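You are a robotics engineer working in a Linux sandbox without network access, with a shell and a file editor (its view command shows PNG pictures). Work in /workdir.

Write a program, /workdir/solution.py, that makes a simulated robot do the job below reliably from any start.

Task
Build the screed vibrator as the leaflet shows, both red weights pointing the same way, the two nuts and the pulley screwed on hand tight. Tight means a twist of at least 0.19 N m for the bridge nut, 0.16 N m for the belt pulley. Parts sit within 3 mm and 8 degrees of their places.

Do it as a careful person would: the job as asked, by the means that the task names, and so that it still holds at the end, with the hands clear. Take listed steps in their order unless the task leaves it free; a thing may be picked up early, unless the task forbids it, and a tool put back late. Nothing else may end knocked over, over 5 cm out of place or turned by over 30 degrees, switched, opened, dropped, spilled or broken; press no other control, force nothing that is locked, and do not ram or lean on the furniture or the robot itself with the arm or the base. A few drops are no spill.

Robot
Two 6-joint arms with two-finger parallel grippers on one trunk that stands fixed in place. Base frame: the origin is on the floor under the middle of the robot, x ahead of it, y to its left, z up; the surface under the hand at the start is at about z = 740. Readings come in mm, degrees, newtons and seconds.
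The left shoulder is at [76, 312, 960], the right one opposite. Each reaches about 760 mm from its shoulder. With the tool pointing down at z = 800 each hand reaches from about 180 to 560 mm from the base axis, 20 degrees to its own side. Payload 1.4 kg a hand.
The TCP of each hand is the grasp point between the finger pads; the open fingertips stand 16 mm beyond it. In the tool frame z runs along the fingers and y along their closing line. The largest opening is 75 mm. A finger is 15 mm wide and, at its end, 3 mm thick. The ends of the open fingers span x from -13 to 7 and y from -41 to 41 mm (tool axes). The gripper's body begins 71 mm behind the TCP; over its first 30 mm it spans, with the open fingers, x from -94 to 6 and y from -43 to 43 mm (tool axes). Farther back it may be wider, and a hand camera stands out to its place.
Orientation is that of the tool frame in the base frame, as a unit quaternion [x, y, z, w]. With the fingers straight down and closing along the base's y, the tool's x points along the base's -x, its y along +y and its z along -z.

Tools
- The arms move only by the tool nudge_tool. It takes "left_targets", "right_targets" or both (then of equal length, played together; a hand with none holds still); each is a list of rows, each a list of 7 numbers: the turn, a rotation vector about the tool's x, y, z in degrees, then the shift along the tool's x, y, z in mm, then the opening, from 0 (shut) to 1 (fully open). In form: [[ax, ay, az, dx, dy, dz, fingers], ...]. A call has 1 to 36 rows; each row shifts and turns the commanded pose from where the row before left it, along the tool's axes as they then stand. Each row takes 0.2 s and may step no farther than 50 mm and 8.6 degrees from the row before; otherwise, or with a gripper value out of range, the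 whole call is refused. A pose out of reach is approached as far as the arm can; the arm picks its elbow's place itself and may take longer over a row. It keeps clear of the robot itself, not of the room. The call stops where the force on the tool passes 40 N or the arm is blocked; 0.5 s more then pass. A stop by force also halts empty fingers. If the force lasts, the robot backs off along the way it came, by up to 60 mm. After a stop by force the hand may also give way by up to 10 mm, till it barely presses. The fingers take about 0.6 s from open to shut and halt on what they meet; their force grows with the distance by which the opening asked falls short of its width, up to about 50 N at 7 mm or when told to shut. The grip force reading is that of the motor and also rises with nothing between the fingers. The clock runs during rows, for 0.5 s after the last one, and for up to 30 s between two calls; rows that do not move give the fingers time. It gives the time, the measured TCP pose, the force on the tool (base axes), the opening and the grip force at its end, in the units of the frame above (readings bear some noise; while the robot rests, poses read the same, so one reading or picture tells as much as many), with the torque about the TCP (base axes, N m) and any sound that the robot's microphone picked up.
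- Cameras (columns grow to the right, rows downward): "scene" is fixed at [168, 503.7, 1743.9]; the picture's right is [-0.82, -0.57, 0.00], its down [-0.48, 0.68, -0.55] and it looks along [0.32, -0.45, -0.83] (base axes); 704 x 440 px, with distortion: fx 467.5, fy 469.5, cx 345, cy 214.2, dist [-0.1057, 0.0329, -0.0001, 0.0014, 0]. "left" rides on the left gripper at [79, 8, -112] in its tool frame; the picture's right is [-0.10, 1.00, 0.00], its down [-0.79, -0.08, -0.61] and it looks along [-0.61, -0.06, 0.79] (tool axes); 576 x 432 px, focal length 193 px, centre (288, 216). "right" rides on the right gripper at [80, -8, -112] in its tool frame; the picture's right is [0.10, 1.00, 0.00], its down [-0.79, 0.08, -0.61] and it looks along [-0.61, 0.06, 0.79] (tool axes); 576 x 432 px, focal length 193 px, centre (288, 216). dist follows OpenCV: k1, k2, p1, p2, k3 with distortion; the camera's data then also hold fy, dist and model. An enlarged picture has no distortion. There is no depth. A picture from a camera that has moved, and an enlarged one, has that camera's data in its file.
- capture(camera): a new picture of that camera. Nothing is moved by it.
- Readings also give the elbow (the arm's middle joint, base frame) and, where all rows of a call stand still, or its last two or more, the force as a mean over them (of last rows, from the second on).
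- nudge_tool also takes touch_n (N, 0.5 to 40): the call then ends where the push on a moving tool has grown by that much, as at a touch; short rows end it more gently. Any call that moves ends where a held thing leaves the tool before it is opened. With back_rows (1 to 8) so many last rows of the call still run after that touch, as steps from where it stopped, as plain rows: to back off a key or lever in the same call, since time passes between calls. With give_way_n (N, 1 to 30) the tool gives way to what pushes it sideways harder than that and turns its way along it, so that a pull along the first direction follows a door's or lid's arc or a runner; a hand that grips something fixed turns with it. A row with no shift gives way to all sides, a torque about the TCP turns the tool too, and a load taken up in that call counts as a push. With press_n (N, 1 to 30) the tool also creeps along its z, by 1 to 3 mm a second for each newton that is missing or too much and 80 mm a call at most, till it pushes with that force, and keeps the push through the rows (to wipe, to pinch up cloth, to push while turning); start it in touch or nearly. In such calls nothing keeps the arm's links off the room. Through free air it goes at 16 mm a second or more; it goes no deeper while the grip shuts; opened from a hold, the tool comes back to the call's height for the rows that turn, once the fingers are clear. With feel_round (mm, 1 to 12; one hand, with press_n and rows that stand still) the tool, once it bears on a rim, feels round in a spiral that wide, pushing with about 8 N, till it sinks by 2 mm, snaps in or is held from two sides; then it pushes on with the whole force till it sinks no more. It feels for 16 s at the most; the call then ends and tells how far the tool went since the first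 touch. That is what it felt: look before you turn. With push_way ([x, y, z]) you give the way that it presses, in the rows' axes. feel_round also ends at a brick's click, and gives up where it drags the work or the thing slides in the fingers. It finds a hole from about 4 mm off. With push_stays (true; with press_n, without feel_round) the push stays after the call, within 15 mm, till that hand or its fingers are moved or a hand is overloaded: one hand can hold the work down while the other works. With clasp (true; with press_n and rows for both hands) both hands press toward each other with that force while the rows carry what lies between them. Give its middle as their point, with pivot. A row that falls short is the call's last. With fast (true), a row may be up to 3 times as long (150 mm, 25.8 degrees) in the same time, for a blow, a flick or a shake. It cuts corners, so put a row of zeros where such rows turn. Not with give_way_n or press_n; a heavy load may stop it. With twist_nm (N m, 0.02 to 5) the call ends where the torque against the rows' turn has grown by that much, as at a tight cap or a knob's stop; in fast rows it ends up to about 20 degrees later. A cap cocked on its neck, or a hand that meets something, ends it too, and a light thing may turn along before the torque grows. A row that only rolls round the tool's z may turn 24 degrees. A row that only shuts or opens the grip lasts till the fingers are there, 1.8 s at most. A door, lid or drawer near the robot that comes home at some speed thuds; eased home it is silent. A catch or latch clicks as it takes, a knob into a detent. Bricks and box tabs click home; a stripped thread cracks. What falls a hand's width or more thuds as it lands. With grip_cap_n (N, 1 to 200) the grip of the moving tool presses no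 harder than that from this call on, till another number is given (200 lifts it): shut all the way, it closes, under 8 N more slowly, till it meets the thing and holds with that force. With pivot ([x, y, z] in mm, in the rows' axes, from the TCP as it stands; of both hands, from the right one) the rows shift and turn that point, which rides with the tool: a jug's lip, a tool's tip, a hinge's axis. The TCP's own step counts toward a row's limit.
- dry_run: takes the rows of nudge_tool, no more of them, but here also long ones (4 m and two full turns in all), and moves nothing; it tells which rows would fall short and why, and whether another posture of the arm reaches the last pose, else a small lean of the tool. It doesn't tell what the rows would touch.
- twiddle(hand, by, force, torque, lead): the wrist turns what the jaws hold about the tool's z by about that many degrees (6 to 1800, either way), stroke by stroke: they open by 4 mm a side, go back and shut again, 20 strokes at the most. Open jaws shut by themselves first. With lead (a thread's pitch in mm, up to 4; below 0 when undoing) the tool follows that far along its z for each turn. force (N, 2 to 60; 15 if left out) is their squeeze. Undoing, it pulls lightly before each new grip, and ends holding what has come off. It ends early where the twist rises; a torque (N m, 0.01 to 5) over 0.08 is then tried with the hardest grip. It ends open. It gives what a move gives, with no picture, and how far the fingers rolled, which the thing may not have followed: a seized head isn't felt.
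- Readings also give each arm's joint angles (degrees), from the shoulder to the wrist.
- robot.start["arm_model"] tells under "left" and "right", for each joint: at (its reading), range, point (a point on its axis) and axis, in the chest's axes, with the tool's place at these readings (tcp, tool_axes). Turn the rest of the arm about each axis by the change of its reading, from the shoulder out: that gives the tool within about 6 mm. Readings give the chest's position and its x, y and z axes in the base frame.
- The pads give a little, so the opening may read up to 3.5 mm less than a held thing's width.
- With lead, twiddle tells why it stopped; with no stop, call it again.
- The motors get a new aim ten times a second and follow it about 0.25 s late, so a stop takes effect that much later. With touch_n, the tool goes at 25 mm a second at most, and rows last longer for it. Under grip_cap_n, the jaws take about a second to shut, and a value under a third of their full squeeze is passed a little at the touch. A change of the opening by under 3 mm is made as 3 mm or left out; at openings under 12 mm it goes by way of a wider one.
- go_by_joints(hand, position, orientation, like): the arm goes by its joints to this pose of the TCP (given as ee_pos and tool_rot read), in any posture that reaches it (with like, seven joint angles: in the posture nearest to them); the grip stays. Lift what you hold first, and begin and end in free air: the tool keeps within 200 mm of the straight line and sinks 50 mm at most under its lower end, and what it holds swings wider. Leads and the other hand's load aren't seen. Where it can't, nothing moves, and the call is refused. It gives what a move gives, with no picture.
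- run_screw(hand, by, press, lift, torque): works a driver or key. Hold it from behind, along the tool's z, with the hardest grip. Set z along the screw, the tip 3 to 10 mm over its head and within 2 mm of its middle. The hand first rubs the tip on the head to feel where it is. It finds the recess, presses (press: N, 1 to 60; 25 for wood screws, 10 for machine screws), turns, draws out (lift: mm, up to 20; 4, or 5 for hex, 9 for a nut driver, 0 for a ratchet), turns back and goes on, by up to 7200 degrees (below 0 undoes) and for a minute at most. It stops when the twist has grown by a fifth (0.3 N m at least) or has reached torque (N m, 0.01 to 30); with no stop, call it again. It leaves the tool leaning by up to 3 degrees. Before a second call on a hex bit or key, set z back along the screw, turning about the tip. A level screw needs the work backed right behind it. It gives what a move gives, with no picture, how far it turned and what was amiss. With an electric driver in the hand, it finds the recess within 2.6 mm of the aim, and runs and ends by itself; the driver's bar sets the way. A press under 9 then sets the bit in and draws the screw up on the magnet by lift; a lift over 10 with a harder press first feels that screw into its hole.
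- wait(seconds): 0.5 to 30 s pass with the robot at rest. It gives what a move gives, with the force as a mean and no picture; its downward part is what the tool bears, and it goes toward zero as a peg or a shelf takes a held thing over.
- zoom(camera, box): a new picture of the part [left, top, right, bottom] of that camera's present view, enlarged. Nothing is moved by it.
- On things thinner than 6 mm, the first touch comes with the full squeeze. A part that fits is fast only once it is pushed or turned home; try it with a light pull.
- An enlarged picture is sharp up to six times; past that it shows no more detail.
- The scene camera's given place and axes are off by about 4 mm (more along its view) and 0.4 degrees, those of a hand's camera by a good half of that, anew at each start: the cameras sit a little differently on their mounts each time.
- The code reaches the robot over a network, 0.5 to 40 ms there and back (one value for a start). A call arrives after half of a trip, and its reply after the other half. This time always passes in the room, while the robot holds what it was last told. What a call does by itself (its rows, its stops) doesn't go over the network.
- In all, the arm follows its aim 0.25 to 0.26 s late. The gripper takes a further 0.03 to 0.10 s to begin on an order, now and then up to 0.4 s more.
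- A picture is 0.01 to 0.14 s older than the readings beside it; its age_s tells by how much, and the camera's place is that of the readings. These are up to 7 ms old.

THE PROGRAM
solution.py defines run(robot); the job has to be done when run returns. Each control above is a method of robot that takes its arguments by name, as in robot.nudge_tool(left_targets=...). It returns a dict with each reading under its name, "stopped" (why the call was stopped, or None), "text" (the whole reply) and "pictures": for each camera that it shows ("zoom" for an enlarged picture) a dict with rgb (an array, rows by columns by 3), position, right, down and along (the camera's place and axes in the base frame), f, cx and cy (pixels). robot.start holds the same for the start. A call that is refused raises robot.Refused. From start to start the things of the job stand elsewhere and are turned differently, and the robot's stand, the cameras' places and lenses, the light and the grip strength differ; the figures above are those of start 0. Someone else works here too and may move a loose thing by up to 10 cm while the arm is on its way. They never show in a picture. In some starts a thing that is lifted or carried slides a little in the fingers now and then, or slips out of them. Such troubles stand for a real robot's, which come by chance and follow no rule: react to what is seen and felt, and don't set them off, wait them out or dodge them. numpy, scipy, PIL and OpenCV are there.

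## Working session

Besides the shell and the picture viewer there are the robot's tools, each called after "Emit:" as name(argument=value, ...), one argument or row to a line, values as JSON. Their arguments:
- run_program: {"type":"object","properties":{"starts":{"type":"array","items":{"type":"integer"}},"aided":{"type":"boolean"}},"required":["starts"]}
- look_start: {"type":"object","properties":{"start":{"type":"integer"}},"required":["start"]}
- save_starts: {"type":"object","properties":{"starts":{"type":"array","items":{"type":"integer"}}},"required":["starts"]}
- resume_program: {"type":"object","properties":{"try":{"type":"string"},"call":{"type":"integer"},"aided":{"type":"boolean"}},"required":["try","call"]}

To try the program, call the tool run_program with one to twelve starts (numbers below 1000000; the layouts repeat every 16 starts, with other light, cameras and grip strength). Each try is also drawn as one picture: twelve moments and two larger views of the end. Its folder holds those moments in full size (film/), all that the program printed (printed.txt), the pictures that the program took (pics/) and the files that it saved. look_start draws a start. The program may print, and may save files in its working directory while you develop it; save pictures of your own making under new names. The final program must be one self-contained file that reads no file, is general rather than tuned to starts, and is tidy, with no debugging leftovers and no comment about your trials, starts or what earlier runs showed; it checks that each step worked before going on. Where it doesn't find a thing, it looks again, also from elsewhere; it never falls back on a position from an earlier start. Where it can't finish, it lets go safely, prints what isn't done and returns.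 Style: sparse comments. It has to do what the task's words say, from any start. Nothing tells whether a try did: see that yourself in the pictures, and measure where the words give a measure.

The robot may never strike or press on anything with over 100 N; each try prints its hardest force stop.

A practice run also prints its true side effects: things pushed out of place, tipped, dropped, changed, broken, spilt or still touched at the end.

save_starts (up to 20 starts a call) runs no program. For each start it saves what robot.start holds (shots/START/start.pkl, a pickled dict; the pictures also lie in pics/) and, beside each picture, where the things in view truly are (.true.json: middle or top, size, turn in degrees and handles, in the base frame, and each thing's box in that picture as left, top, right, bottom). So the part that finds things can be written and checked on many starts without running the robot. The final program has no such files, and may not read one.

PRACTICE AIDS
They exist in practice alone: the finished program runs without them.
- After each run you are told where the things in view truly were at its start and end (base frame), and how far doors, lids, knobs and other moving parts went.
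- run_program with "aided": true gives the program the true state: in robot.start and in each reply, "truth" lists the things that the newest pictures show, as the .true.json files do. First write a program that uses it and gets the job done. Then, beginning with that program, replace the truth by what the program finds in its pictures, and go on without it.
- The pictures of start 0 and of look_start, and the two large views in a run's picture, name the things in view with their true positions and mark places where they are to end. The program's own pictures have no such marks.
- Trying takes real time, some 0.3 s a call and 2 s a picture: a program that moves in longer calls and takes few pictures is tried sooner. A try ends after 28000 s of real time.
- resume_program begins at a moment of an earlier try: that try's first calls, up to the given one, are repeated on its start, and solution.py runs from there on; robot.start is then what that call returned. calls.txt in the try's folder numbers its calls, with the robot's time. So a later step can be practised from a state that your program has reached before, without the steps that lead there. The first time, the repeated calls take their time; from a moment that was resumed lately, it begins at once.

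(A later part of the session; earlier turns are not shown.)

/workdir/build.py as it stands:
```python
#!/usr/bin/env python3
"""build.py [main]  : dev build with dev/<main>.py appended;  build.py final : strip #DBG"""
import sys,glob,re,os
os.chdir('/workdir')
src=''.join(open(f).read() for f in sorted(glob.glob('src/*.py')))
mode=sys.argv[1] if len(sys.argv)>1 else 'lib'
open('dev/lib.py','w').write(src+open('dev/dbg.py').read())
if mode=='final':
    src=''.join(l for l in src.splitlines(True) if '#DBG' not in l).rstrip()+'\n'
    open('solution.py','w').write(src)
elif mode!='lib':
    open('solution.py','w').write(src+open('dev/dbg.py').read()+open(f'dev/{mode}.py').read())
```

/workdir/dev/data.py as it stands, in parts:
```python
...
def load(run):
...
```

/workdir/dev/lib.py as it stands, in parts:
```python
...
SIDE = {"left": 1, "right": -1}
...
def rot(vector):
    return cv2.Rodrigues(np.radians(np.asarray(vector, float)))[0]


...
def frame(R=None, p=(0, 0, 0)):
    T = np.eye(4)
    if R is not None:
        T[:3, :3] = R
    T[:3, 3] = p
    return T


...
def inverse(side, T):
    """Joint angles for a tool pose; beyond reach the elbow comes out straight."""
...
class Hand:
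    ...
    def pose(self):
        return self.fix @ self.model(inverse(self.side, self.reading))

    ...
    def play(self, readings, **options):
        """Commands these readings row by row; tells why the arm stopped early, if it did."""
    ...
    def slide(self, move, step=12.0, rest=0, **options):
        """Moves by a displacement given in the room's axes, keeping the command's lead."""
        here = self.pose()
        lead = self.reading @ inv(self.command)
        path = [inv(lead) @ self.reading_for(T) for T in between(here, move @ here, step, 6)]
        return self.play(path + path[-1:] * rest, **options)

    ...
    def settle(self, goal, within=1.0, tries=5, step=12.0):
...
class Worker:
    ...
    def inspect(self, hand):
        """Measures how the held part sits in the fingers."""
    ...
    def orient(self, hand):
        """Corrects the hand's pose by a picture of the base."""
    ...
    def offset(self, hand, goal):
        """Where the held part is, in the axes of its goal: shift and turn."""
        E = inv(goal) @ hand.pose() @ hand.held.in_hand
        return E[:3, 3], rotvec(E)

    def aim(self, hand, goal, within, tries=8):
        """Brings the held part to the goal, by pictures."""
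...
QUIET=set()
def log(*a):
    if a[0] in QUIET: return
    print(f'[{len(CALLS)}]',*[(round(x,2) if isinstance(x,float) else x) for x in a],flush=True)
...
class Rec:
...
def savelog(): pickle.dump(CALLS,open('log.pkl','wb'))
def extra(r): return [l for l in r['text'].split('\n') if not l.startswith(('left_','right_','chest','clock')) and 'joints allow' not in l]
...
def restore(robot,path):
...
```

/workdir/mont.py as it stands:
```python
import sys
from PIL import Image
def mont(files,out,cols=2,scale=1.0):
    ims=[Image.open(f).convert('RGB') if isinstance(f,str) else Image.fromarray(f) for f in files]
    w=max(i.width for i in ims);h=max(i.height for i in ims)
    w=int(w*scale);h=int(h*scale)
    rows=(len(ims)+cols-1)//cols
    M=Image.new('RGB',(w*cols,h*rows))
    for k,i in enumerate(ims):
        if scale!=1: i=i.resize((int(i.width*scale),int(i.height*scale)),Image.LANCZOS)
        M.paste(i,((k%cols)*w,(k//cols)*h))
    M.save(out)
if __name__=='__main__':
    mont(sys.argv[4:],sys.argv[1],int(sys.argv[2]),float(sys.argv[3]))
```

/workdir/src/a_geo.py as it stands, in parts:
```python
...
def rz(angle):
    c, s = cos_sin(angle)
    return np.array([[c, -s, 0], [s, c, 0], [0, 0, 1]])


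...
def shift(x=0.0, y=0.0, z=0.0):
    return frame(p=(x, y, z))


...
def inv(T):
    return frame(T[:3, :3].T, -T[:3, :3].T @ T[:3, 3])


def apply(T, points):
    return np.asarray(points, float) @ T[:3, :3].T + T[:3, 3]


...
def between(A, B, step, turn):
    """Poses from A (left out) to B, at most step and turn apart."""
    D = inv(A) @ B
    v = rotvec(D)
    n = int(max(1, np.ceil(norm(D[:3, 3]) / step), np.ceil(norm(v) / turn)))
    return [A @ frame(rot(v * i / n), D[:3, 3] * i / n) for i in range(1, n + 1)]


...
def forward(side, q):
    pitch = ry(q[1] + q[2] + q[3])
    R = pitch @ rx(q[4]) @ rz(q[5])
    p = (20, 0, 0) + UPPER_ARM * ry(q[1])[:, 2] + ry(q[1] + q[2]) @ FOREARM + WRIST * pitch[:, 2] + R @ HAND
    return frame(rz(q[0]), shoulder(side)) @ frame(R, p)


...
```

```bash
cd /workdir && cat > dev/t3.py <<'E'
import sys;sys.path.insert(0,'/workdir/dev')
from lib import *
def series(run,state):
    st=pickle.load(open(state,'rb')); L=pickle.load(open(glob.glob(f'/workdir/runs/{run}*/log.pkl')[0],'rb'))
    cmd={h['name']:h['command'] for h in st['hands']}; out=[]
    for i,(n,k,r) in enumerate(L):
        if n!='nudge_tool': continue
        for h in SIDE:
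            if h+'_targets' in k:
                for row in k[h+'_targets']: cmd[h]=cmd[h]@frame(rot(row[:3]),row[3:6])
                M=frame(Rotation.from_quat(r[h+'_tool_rot']).as_matrix(),r[h+'_ee_pos'])
                if r['stopped']: cmd[h]=M
                out.append((i,h,inverse(SIDE[h],cmd[h]),inverse(SIDE[h],M),len(k[h+'_targets']),r))
    return out
if __name__=='__main__':
    S=series('013','/workdir/runs/009_start0/s0.pkl')
    for a,b in zip(S[8:],S[9:]): print(b[0],b[4],'dcmd',(b[2]-a[2])[:4],'dq',(b[3]-a[3])[:4],'lead',(b[2]-b[3]))
E
python3 dev/t3.py
```

```text
14 2 dcmd [-0.03  0.82  1.48 -2.72] dq [-0.09  0.58  2.08 -3.04] lead [ 0.03  0.48 -0.59 -0.02 -0.36 -0.06]
15 1 dcmd [ 0.05  0.22 -0.57  0.31] dq [ 0.13  0.19 -0.23  0.15] lead [-0.05  0.51 -0.93  0.14 -0.5  -0.17]
16 1 dcmd [-0.08  0.03 -0.33  0.16] dq [-0.22  0.38 -1.04  0.68] lead [ 0.1   0.17 -0.22 -0.38 -0.21 -0.15]
19 2 dcmd [ 0.02  1.2   2.31 -3.64] dq [ 0.06  0.98  2.19 -3.46] lead [ 0.06  0.38 -0.1  -0.56 -0.15 -0.16]
20 1 dcmd [-0.04  0.19  0.18 -0.21] dq [-0.07  0.03  0.73 -0.76] lead [ 0.09  0.54 -0.65  0.   -0.04 -0.01]
21 1 dcmd [ 0.03  0.15 -0.55  0.55] dq [ 0.07  0.13 -0.16  0.38] lead [ 0.06  0.56 -1.04  0.18  0.03  0.1 ]
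23 1 dcmd [-0.02  0.03 -0.45  0.23] dq [-0.03  0.36 -1.06  0.66] lead [ 0.07  0.23 -0.43 -0.25  0.07  0.12]
24 1 dcmd [ 0.01 -0.33  0.62 -0.44] dq [ 0.02 -0.05  0.03 -0.12] lead [ 0.06 -0.06  0.15 -0.57 -0.01 -0.09]
25 1 dcmd [-0.01 -0.28  0.58 -0.31] dq [ 0.1  -0.04  0.92 -0.55] lead [-0.06 -0.3  -0.19 -0.33 -0.18 -0.02]
27 1 dcmd [-0.06 -0.3  -0.26  0.16] dq [-0.06 -0.07  0.07  0.04] lead [-0.06 -0.53 -0.52 -0.2  -0.24  0.08]
28 1 dcmd [-0.   -0.23 -0.33  0.12] dq [ 0.05 -0.42 -0.12 -0.23] lead [-0.1  -0.34 -0.74  0.16 -0.03  0.16]
29 1 dcmd [-0.05  0.19 -0.23  0.37] dq [-0.17 -0.08  0.08  0.09] lead [ 0.02 -0.07 -1.05  0.43  0.11 -0.05]
31 1 dcmd [-0.02  0.32 -0.44  0.4 ] dq [ 0.03  0.15 -0.98  0.94] lead [-0.03  0.09 -0.5  -0.11  0.19 -0.24]
32 1 dcmd [-0.05  0.16  0.55 -0.54] dq [-0.09 -0.09  0.69 -0.7 ] lead [ 0.01  0.34 -0.65  0.06  0.35 -0.36]
33 1 dcmd [ 0.04  0.25 -0.14  0.16] dq [ 0.11  0.05 -0.03  0.04] lead [-0.06  0.54 -0.75  0.18 -0.06 -0.59]
35 1 dcmd [ 0.01  0.28 -0.18  0.16] dq [-0.11  0.34 -0.14  0.14] lead [ 0.07  0.48 -0.79  0.2   0.   -0.25]
36 1 dcmd [ 0.12 -0.06 -0.02  0.01] dq [ 0.19  0.14 -0.15  0.1 ] lead [-0.    0.28 -0.66  0.11 -0.12  0.07]
37 1 dcmd [-0.07 -0.2   0.13 -0.09] dq [-0.08  0.02 -0.15  0.3 ] lead [ 0.01  0.06 -0.38 -0.27 -0.13 -0.02]
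39 1 dcmd [ 0.02 -0.21  0.23 -0.33] dq [ 0.05 -0.07  0.03 -0.22] lead [-0.03 -0.09 -0.18 -0.39 -0.29 -0.1 ]
40 1 dcmd [-0.03 -0.15  0.2  -0.11] dq [ 0.14 -0.05 -0.01 -0.01] lead [-0.2  -0.19  0.03 -0.48 -0.33 -0.22]
41 1 dcmd [-0.17 -0.09  0.2  -0.1 ] dq [-0.25  0.11  0.1  -0.13] lead [-0.12 -0.39  0.14 -0.45 -0.45 -0.2 ]
43 1 dcmd [ 0.02 -0.23  0.18 -0.08] dq [ 0.01 -0.02  0.02  0.  ] lead [-0.11 -0.6   0.31 -0.54 -0.58 -0.2 ]
44 1 dcmd [ 0.01 -0.21  0.17 -0.08] dq [-0.04 -0.26  0.82 -0.32] lead [-0.05 -0.55 -0.35 -0.31  0.01  0.06]
45 1 dcmd [ 0.06  0.05 -0.65  0.23] dq [-0.05 -0.08 -0.47  0.17] lead [ 0.05 -0.42 -0.53 -0.24  0.16 -0.14]
47 1 dcmd [ 0.18  0.11 -0.17  0.06] dq [ 0.09  0.03 -0.77  0.49] lead [ 0.14 -0.35  0.07 -0.68  0.15 -0.14]
48 1 dcmd [ 0.08  0.09  0.59 -0.43] dq [ 0.08 -0.07  0.56 -0.6 ] lead [ 0.14 -0.19  0.11 -0.52  0.14 -0.22]
49 1 dcmd [0.   0.14 0.05 0.16] dq [-0.    0.01  0.8  -0.43] lead [ 0.14 -0.06 -0.64  0.07  0.17 -0.05]
```

```bash
cd /workdir && head -3 runs/013_start0/calls.txt; tail -2 runs/013_start0/calls.txt; cat > dev/m5.py <<'E'
def run(robot):
    robot=Rec(robot); QUIET.update(['cal','base','yellow','fingers','orient','aim','held'])
    try:
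        b=restore(robot,'/workdir/runs/013_start0/s1.pkl'); w=Worker(b); h=b.hands[0]; goal=pickle.load(open('/workdir/runs/013_start0/goal.pkl','rb'))
        def where(tag):
            w.orient(h); w.inspect(h); m,t=w.offset(h,goal); log(tag,m,t,'F',h.force,extra(h.reply),h.reply['clock'])
        for mode,off in [('plain',(0,0)),('plain',(0,1.5)),('plain',(0,-2.5)),('feel',(0,2.5)),('feel',(3,0)),('feel',(-3,-1))]:
            w.aim(h,goal@shift(*off,10),1,3); where('hover')
            way=[float(x) for x in -h.pose()[2,:3]]
            if mode=='plain':
                h.slide(shift(z=-8),2,rest=1); where(' down8')
                h.slide(shift(z=-5),2,rest=1); where(' down13')
            else:
                h.play([h.command]*5,press_n=8,push_way=way,feel_round=5); where(' feel')
            h.settle(shift(z=16-w.offset(h,goal)[0][2])@h.pose(),2,2)
    finally: savelog()
E
python3 build.py m5
```

```text
1 0.9 s nudge_tool
2 1.9 s nudge_tool
3 4.6 s nudge_tool
89 105.3 s nudge_tool
90 106.2 s nudge_tool
```

Emit:
resume_program(
  try="013_start0",
  call=90,
)

```text
start 0: the program crashed; ended at 155 s after 67 calls; force stops 0; side effects: wj bearing1 is still touched; picture: runs/014_start0/film.png
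truly, at the start (base frame, mm): sealed bearing middle [527.0, 433.0, 746.0], turned -153.0 degrees; vibrator shaft middle [502.0, 280.0, 791.0], turned -90.0 degrees; eccentric weight middle [395.0, 4.0, 749.0], turned -145.0 degrees; brass spacer middle [337.0, 166.0, 746.0], turned -17.0 degrees; eccentric weight middle [433.0, -167.0, 749.0], turned 69.0 degrees; sealed bearing middle [712.0, 381.0, 746.0], turned 69.0 degrees; bearing bridge middle [572.0, -321.0, 747.0], turned 118.0 degrees; bridge nut middle [421.0, 115.0, 746.0], turned 77.0 degrees; bridge nut middle [514.0, 329.0, 746.0], turned 152.0 degrees; belt pulley middle [401.0, -424.0, 750.0], turned -50.0 degrees
truly, at the end (base frame, mm): sealed bearing middle [520.0, 50.0, 768.0], turned 168.0 degrees; vibrator shaft middle [502.0, 280.0, 791.0], turned -90.0 degrees; brass spacer middle [337.0, 166.0, 746.0], turned -17.0 degrees; eccentric weight middle [433.0, -167.0, 749.0], turned 69.0 degrees; sealed bearing middle [712.0, 381.0, 746.0], turned 69.0 degrees; bearing bridge middle [572.0, -321.0, 747.0], turned 118.0 degrees; bridge nut middle [421.0, 115.0, 746.0], turned 77.0 degrees; bridge nut middle [514.0, 329.0, 746.0], turned 152.0 degrees; belt pulley middle [401.0, -424.0, 750.0], turned -50.0 degrees; shaft block middle [600.0, 250.0, 755.0], turned -90.0 degrees; leaflet middle [847.0, 6.0, 873.0], turned -92.0 degrees
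[12] hover [ 1.04 -1.52  8.4 ] [-0.03 -0.36  0.12] F [ 7.5 -3.  -1.5] [] 111.4
[15]  down8 [-0.23 -1.04  7.11] [-0.01 -0.08  0.07] F [-1.4  1.3  1.9] [] 113.0
[18]  down13 [0.38 0.05 6.12] [ 0.01 -0.05 -0.03] F [-1.3  0.6  3.3] [] 114.5
[34] hover [ 0.2   2.04 10.42] [-0.   -0.02 -0.18] F [-3.3  1.6 -0.3] [] 122.8
[37]  down8 [-1.37  3.01  8.05] [ 0.17  0.34 -0.29] F [ 5.  -1.9  2.1] [] 124.6
[40]  down13 [-3.33  3.49  8.22] [ 0.24  0.7  -0.3 ] F [ 3.7 -1.1  2.6] [] 126.0
[49] hover [-0.6  -1.52 11.21] [0.17 0.08 0.14] F [10.9 -7.1 -1.7] [] 129.8
[52]  down8 [-1.76 -2.24  8.71] [0.23 0.61 0.17] F [ 0.6 -0.9 -0.4] [] 131.7
[55]  down13 [-4.11 -2.25  8.06] [0.36 1.12 0.16] F [ 1.  -0.3  1.3] [] 133.2
[64] hover [0.19 2.17 9.17] [ 0.09 -0.09 -0.13] F [-1.   0.6  0.1] [] 137.1
Traceback (most recent call last):
  File "solution.py", line 1182, in run
    h.play([h.command]*5,press_n=8,push_way=way,feel_round=5); where(' feel')
                                                               ~~~~~^^^^^^^^^
  File "solution.py", line 1174, in where
    w.orient(h); w.inspect(h); m,t=w.offset(h,goal); log(tag,m,t,'F',h.force,extra(h.reply),h.reply['clock'])
                 ~~~~~~~~~^^^
  File "solution.py", line 1055, in inspect
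    raise Slipped(f"the {kind.name} sits askew in the fingers")
<run_path>.Slipped: the bearing sits askew in the fingers
```

```bash
cd /workdir && ls runs/014_start0/k | tr '\n' ' ' | tail -c 400; K=runs/014_start0/k; python3 mont.py v/a.png 2 0.9 $K/0017_orient.jpg $K/0040_held.jpg $K/0066_orient.jpg $K/0067_held.jpg; python3 - <<'E'
import sys;sys.path.insert(0,'/workdir/dev')
from lib import *
L=pickle.load(open('runs/014_start0/log.pkl','rb'))
for n,k,r in L[60:]:
    if n=='nudge_tool': print(r['clock'],r['left_ee_pos'],r['left_opening'],r['left_gripper_force'],r['left_ft_force'],r['left_torque'],extra(r))
E
```

```text
jpg 0015_held.jpg 0017_orient.jpg 0018_held.jpg 0021_orient.jpg 0025_orient.jpg 0029_orient.jpg 0033_orient.jpg 0034_held.jpg 0036_orient.jpg 0037_held.jpg 0039_orient.jpg 0040_held.jpg 0043_orient.jpg 0047_orient.jpg 0048_orient.jpg 0049_held.jpg 0051_orient.jpg 0052_held.jpg 0054_orient.jpg 0055_held.jpg 0058_orient.jpg 0062_orient.jpg 0063_orient.jpg 0064_held.jpg 0066_orient.jpg 0067_held.jpg 137.1 [515.9, 48.0, 789.1] 38.7 49.7 [-1.0, 0.6, 0.1] [0.02, 0.0, 0.01] []
155.4 [515.9, 48.0, 782.3] 38.7 49.5 [-10.2, 8.3, 10.9] [-0.16, 0.18, -0.09] ['the left tool went since the first touch: [0.5, 0.2, -2.5]']
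```

View /workdir/v/a.png

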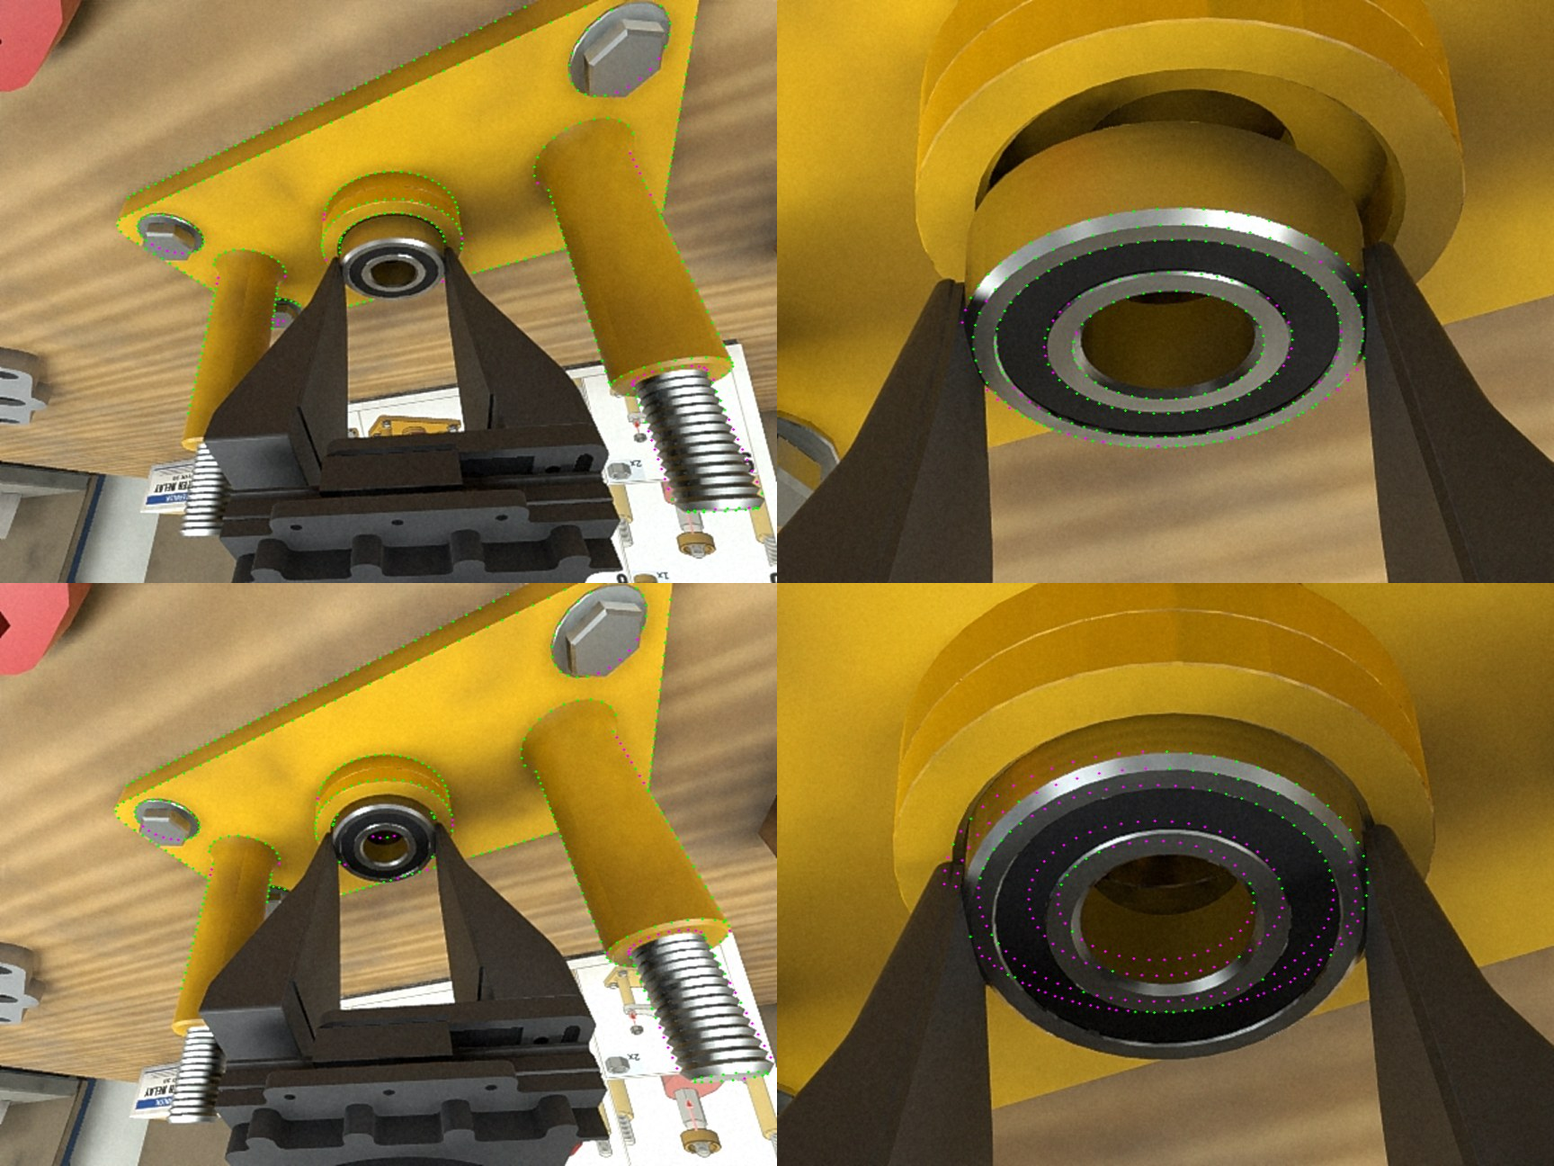

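```bash
cd /workdir && python3 - <<'E'
import sys;sys.path.insert(0,'/workdir/dev')
from t3 import *
S=series('014','/workdir/runs/013_start0/s1.pkl')
for a,b in zip(S,S[1:]):
    r=b[5]
    if b[0] in (12,13,15,16,18,19,31,32,34,35,37,38,40,41,46,47,49,50,52,53,55,56): print(b[0],b[4],'dcmd',(b[2]-a[2])[:4],'dq',(b[3]-a[3])[:4],'lead',(b[2]-b[3]),r['left_ee_pos'],r['left_ft_force'],r['left_torque'])
print(b[3])
E
```

```text
12 5 dcmd [ 0.    0.74  0.52 -1.26] dq [ 0.04  0.23  0.14 -0.62] lead [-0.06  0.68 -0.59 -0.42 -0.31 -0.13] [516.5, 50.8, 786.9] [-1.4, 1.3, 1.9] [0.03, 0.02, -0.01]
15 4 dcmd [ 0.    0.47  0.3  -0.78] dq [-0.02  0.09  0.15 -0.24] lead [-0.04  1.06 -0.44 -0.96 -0.3  -0.11] [516.3, 50.7, 785.6] [-1.3, 0.6, 3.3] [-0.07, -0.07, 0.01]
18 1 dcmd [-0.   -0.92 -0.62  1.54] dq [ 0.01 -0.1  -0.05  0.15] lead [-0.05  0.24 -1.01  0.44 -0.3  -0.13] [516.3, 50.8, 786.6] [-1.3, 0.9, -2.2] [-0.03, -0.01, 0.03]
19 1 dcmd [-0.01 -0.77 -0.67  1.44] dq [ 0.03 -0.07 -0.05  0.13] lead [-0.09 -0.45 -1.64  1.75 -0.32 -0.16] [516.4, 51.0, 787.4] [4.6, -3.7, -6.0] [0.0, -0.06, 0.0]
31 1 dcmd [ 0.05  0.03 -0.18  0.13] dq [ 0.18  0.02 -0.17  0.15] lead [-0.13  0.4  -0.79  0.23 -0.03 -0.29] [516.2, 48.9, 790.3] [-3.3, 1.6, -0.3] [0.01, -0.03, -0.01]
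34 6 dcmd [-0.    0.73  0.54 -1.26] dq [ 0.03  0.42 -0.13 -0.55] lead [-0.16  0.71 -0.12 -0.48 -0.08 -0.33] [517.9, 48.2, 787.8] [5.0, -1.9, 2.1] [0.04, 0.13, 0.03]
37 4 dcmd [-0.    0.47  0.31 -0.78] dq [-0.15  0.02  0.06 -0.46] lead [-0.02  1.16  0.13 -0.81 -0.04 -0.33] [518.6, 46.4, 787.7] [3.7, -1.1, 2.6] [0.07, 0.07, -0.04]
40 1 dcmd [ 0.   -0.71 -0.52  1.23] dq [-0.03 -0.02 -0.14  0.29] lead [ 0.02  0.46 -0.26  0.14 -0.06 -0.27] [518.1, 46.2, 788.3] [-3.5, 1.6, -2.0] [-0.01, -0.12, -0.03]
41 1 dcmd [ 0.03 -0.66 -0.43  0.97] dq [ 0.1   0.   -0.3   1.28] lead [-0.04 -0.2  -0.39 -0.17 -0.11 -0.27] [515.3, 48.7, 788.7] [-6.1, 3.3, -0.8] [-0.04, -0.08, 0.01]
49 6 dcmd [-0.    0.73  0.54 -1.27] dq [ 0.05  0.06  0.77 -1.28] lead [ 0.14  0.19 -0.5  -0.11  0.23  0.29] [519.4, 53.3, 788.8] [0.6, -0.9, -0.4] [0.04, 0.02, 0.04]
52 4 dcmd [-0.    0.47  0.32 -0.79] dq [ 0.08  0.07  0.24 -0.8 ] lead [ 0.07  0.59 -0.43 -0.1   0.24  0.19] [521.3, 53.2, 787.7] [1.0, -0.3, 1.3] [0.03, 0.07, 0.02]
55 1 dcmd [ 0.   -0.71 -0.56  1.27] dq [ 0.02 -0.03 -0.14  0.3 ] lead [ 0.05 -0.09 -0.84  0.87  0.2   0.2 ] [521.0, 53.4, 788.4] [1.5, 0.0, -1.9] [0.01, -0.07, 0.06]
56 1 dcmd [-0.02 -0.66 -0.47  1.  ] dq [ 0.02 -0.39 -0.05  1.55] lead [ 0.02 -0.36 -1.26  0.32  0.14  0.25] [516.6, 55.8, 790.7] [-5.2, 2.7, -1.5] [-0.04, -0.09, 0.04]
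[-28.6   59.5   60.18  42.89  -1.92 -11.2 ]
```

```bash
cd /workdir && cat > dev/m5.py <<'E'
def run(robot):
    robot=Rec(robot); QUIET.update(['cal','base','yellow','fingers','orient','aim','held'])
    try:
        b=restore(robot,'/workdir/runs/013_start0/s1.pkl'); w=Worker(b); h=b.hands[0]; goal=pickle.load(open('/workdir/runs/013_start0/goal.pkl','rb'))
        goal=frame(rz(-28),goal[:3,3]); C=shift(z=12)@h.command
        for step in (1,2,4,8,16):
            E=[];R=[]
            for i in range(6):
                h.play(between(h.command,shift(z=32)@C,16,6))
                h.play(between(h.command,C,step+1e-6,6))
                w.orient(h); E.append(w.offset(h,goal)[0]); R.append(np.r_[apply(inv(goal),h.reading[:3,3]),(inverse(1,h.command)-inverse(1,h.reading))[:5]])
            print(step,'vision',np.mean(E,0),np.std(E,0),'read',np.std(R,0)[:3],'lead',np.mean(R,0)[3:],np.std(R,0)[3:])
        h.play(between(h.command,shift(z=25)@C,16,6))
        for j in (1,2,3):
            q=inverse(1,h.command); out=[]
            for d in [.15]*14+[-.15]*24+[.15]*12:
                q[j]+=d; h.play([forward(1,q)]); out.append((q-inverse(1,h.reading))[j])
            print('J',j+1,' '.join(f'{x:.1f}' for x in out))
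    finally: savelog()
E
python3 build.py m5
```

```text
(no output)
```

Emit:
resume_program(
  try="013_start0",
  call=90,
)

```text
start 0: the program ran to its end; ended at 342 s after 241 calls; force stops 0; side effects: wj bearing1 is still touched; picture: runs/015_start0/film.png
truly, at the start (base frame, mm): sealed bearing middle [527.0, 433.0, 746.0], turned -153.0 degrees; vibrator shaft middle [502.0, 280.0, 791.0], turned -90.0 degrees; eccentric weight middle [395.0, 4.0, 749.0], turned -145.0 degrees; brass spacer middle [337.0, 166.0, 746.0], turned -17.0 degrees; eccentric weight middle [433.0, -167.0, 749.0], turned 69.0 degrees; sealed bearing middle [712.0, 381.0, 746.0], turned 69.0 degrees; bearing bridge middle [572.0, -321.0, 747.0], turned 118.0 degrees; bridge nut middle [421.0, 115.0, 746.0], turned 77.0 degrees; bridge nut middle [514.0, 329.0, 746.0], turned 152.0 degrees; belt pulley middle [401.0, -424.0, 750.0], turned -50.0 degrees
truly, at the end (base frame, mm): sealed bearing middle [514.0, 45.0, 811.0], turned 168.0 degrees; vibrator shaft middle [502.0, 280.0, 791.0], turned -90.0 degrees; eccentric weight middle [395.0, 4.0, 749.0], turned -145.0 degrees; brass spacer middle [337.0, 166.0, 746.0], turned -17.0 degrees; eccentric weight middle [433.0, -167.0, 749.0], turned 69.0 degrees; sealed bearing middle [712.0, 381.0, 746.0], turned 69.0 degrees; bearing bridge middle [572.0, -321.0, 747.0], turned 118.0 degrees; bridge nut middle [421.0, 115.0, 746.0], turned 77.0 degrees; bridge nut middle [514.0, 329.0, 746.0], turned 152.0 degrees; belt pulley middle [401.0, -424.0, 750.0], turned -50.0 degrees; shaft block middle [600.0, 250.0, 755.0], turned -90.0 degrees; leaflet middle [847.0, 6.0, 873.0], turned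 -92.0 degrees
1 vision [-2.18 -4.67 28.97] [1.49 2.71 1.24] read [1.49 2.72 1.34] lead [ 0.65  1.2  -1.22 -0.27  0.21] [0.28 0.44 0.57 0.2  0.04]
2 vision [-0.75 -9.92 28.99] [1.61 0.07 0.79] read [1.67 0.41 0.75] lead [ 1.04  0.8  -0.46 -0.6   0.19] [0.05 0.43 0.68 0.23 0.04]
4 vision [ 1.64 -9.54 28.37] [0.53 0.17 0.72] read [0.55 0.28 0.76] lead [ 0.99  0.22  0.46 -0.9   0.23] [0.04 0.09 0.27 0.18 0.07]
8 vision [ 1.57 -9.12 28.99] [0.48 0.19 0.98] read [0.43 0.28 0.86] lead [ 0.91  0.27  0.51 -1.01  0.26] [0.03 0.13 0.24 0.19 0.03]
16 vision [ 1.59 -8.53 30.55] [0.78 0.18 0.37] read [0.78 0.7  0.25] lead [ 0.88  0.55  0.22 -0.84  0.3 ] [0.08 0.21 0.39 0.2  0.01]
J 2 -0.4 -0.2 -0.1 0.0 0.2 0.3 0.1 0.1 0.3 0.1 0.3 0.2 0.3 0.5 0.1 -0.0 -0.1 -0.3 -0.6 -0.4 -0.4 -0.6 -0.6 -0.7 -1.0 -0.6 -0.7 -0.7 -0.9 -0.9 -0.4 -0.6 -0.8 -0.7 -0.9 -0.4 -0.5 -0.7 -0.4 -0.3 -0.1 -0.0 0.2 0.0 0.2 0.5 0.4 0.0 0.2 0.3
J 3 -0.5 -0.6 0.5 0.3 0.1 0.1 0.2 -0.1 0.2 0.2 -0.3 -0.1 0.2 0.4 0.3 0.5 0.6 0.9 0.7 0.6 0.2 0.0 0.4 -0.2 -0.2 -0.0 0.7 0.7 0.8 0.1 -0.2 0.2 0.6 0.6 0.1 -0.0 -0.1 1.0 1.4 0.3 -0.1 -0.5 0.0 0.1 0.2 -0.2 0.1 0.5 -0.1 0.0
J 4 -0.6 -0.5 -1.2 -1.0 -0.8 -0.7 -0.6 -0.7 -0.2 -0.7 -0.6 -0.4 -1.2 -1.0 -1.1 -1.3 -0.7 -0.7 -1.3 -1.4 -0.7 -1.1 -1.3 -0.8 -1.1 -1.3 -1.6 -0.9 -1.0 -1.0 -1.5 -1.5 -0.8 -1.0 -1.1 -1.2 -0.5 -0.6 -0.5 -0.3 -0.5 -1.1 -0.9 -0.6 -0.4 -0.9 -0.4 -0.5 -0.4 -1.2
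```

```bash
cd /workdir; ls; wc -l src/*.py dev/*.py
```

```text
build.py
dev
mont.py
pics
runs
shots
solution.py
src
start0
v
   149 src/a_geo.py
   277 src/b_shapes.py
   139 src/c_vision.py
   133 src/d_hand.py
   229 src/e_bench.py
    83 src/g_plan.py
   103 src/h_skills.py
    34 dev/cal0.py
    15 dev/cam0.py
    14 dev/data.py
    55 dev/dbg.py
    21 dev/e1.py
    17 dev/e2.py
    33 dev/e3.py
    24 dev/e4.py
    29 dev/err1.py
    33 dev/explib.py
    19 dev/fing0.py
    32 dev/fing1.py
    55 dev/fitbase.py
    47 dev/fitparts.py
    73 dev/kin.py
    20 dev/kin0.py
  1168 dev/lib.py
    16 dev/m1.py
    20 dev/m2.py
    11 dev/m3.py
    22 dev/m4.py
    19 dev/m5.py
    23 dev/stiff.py
    20 dev/t1.py
    48 dev/t2.py
    17 dev/t3.py
   177 dev/vis.py
  3175 total
```

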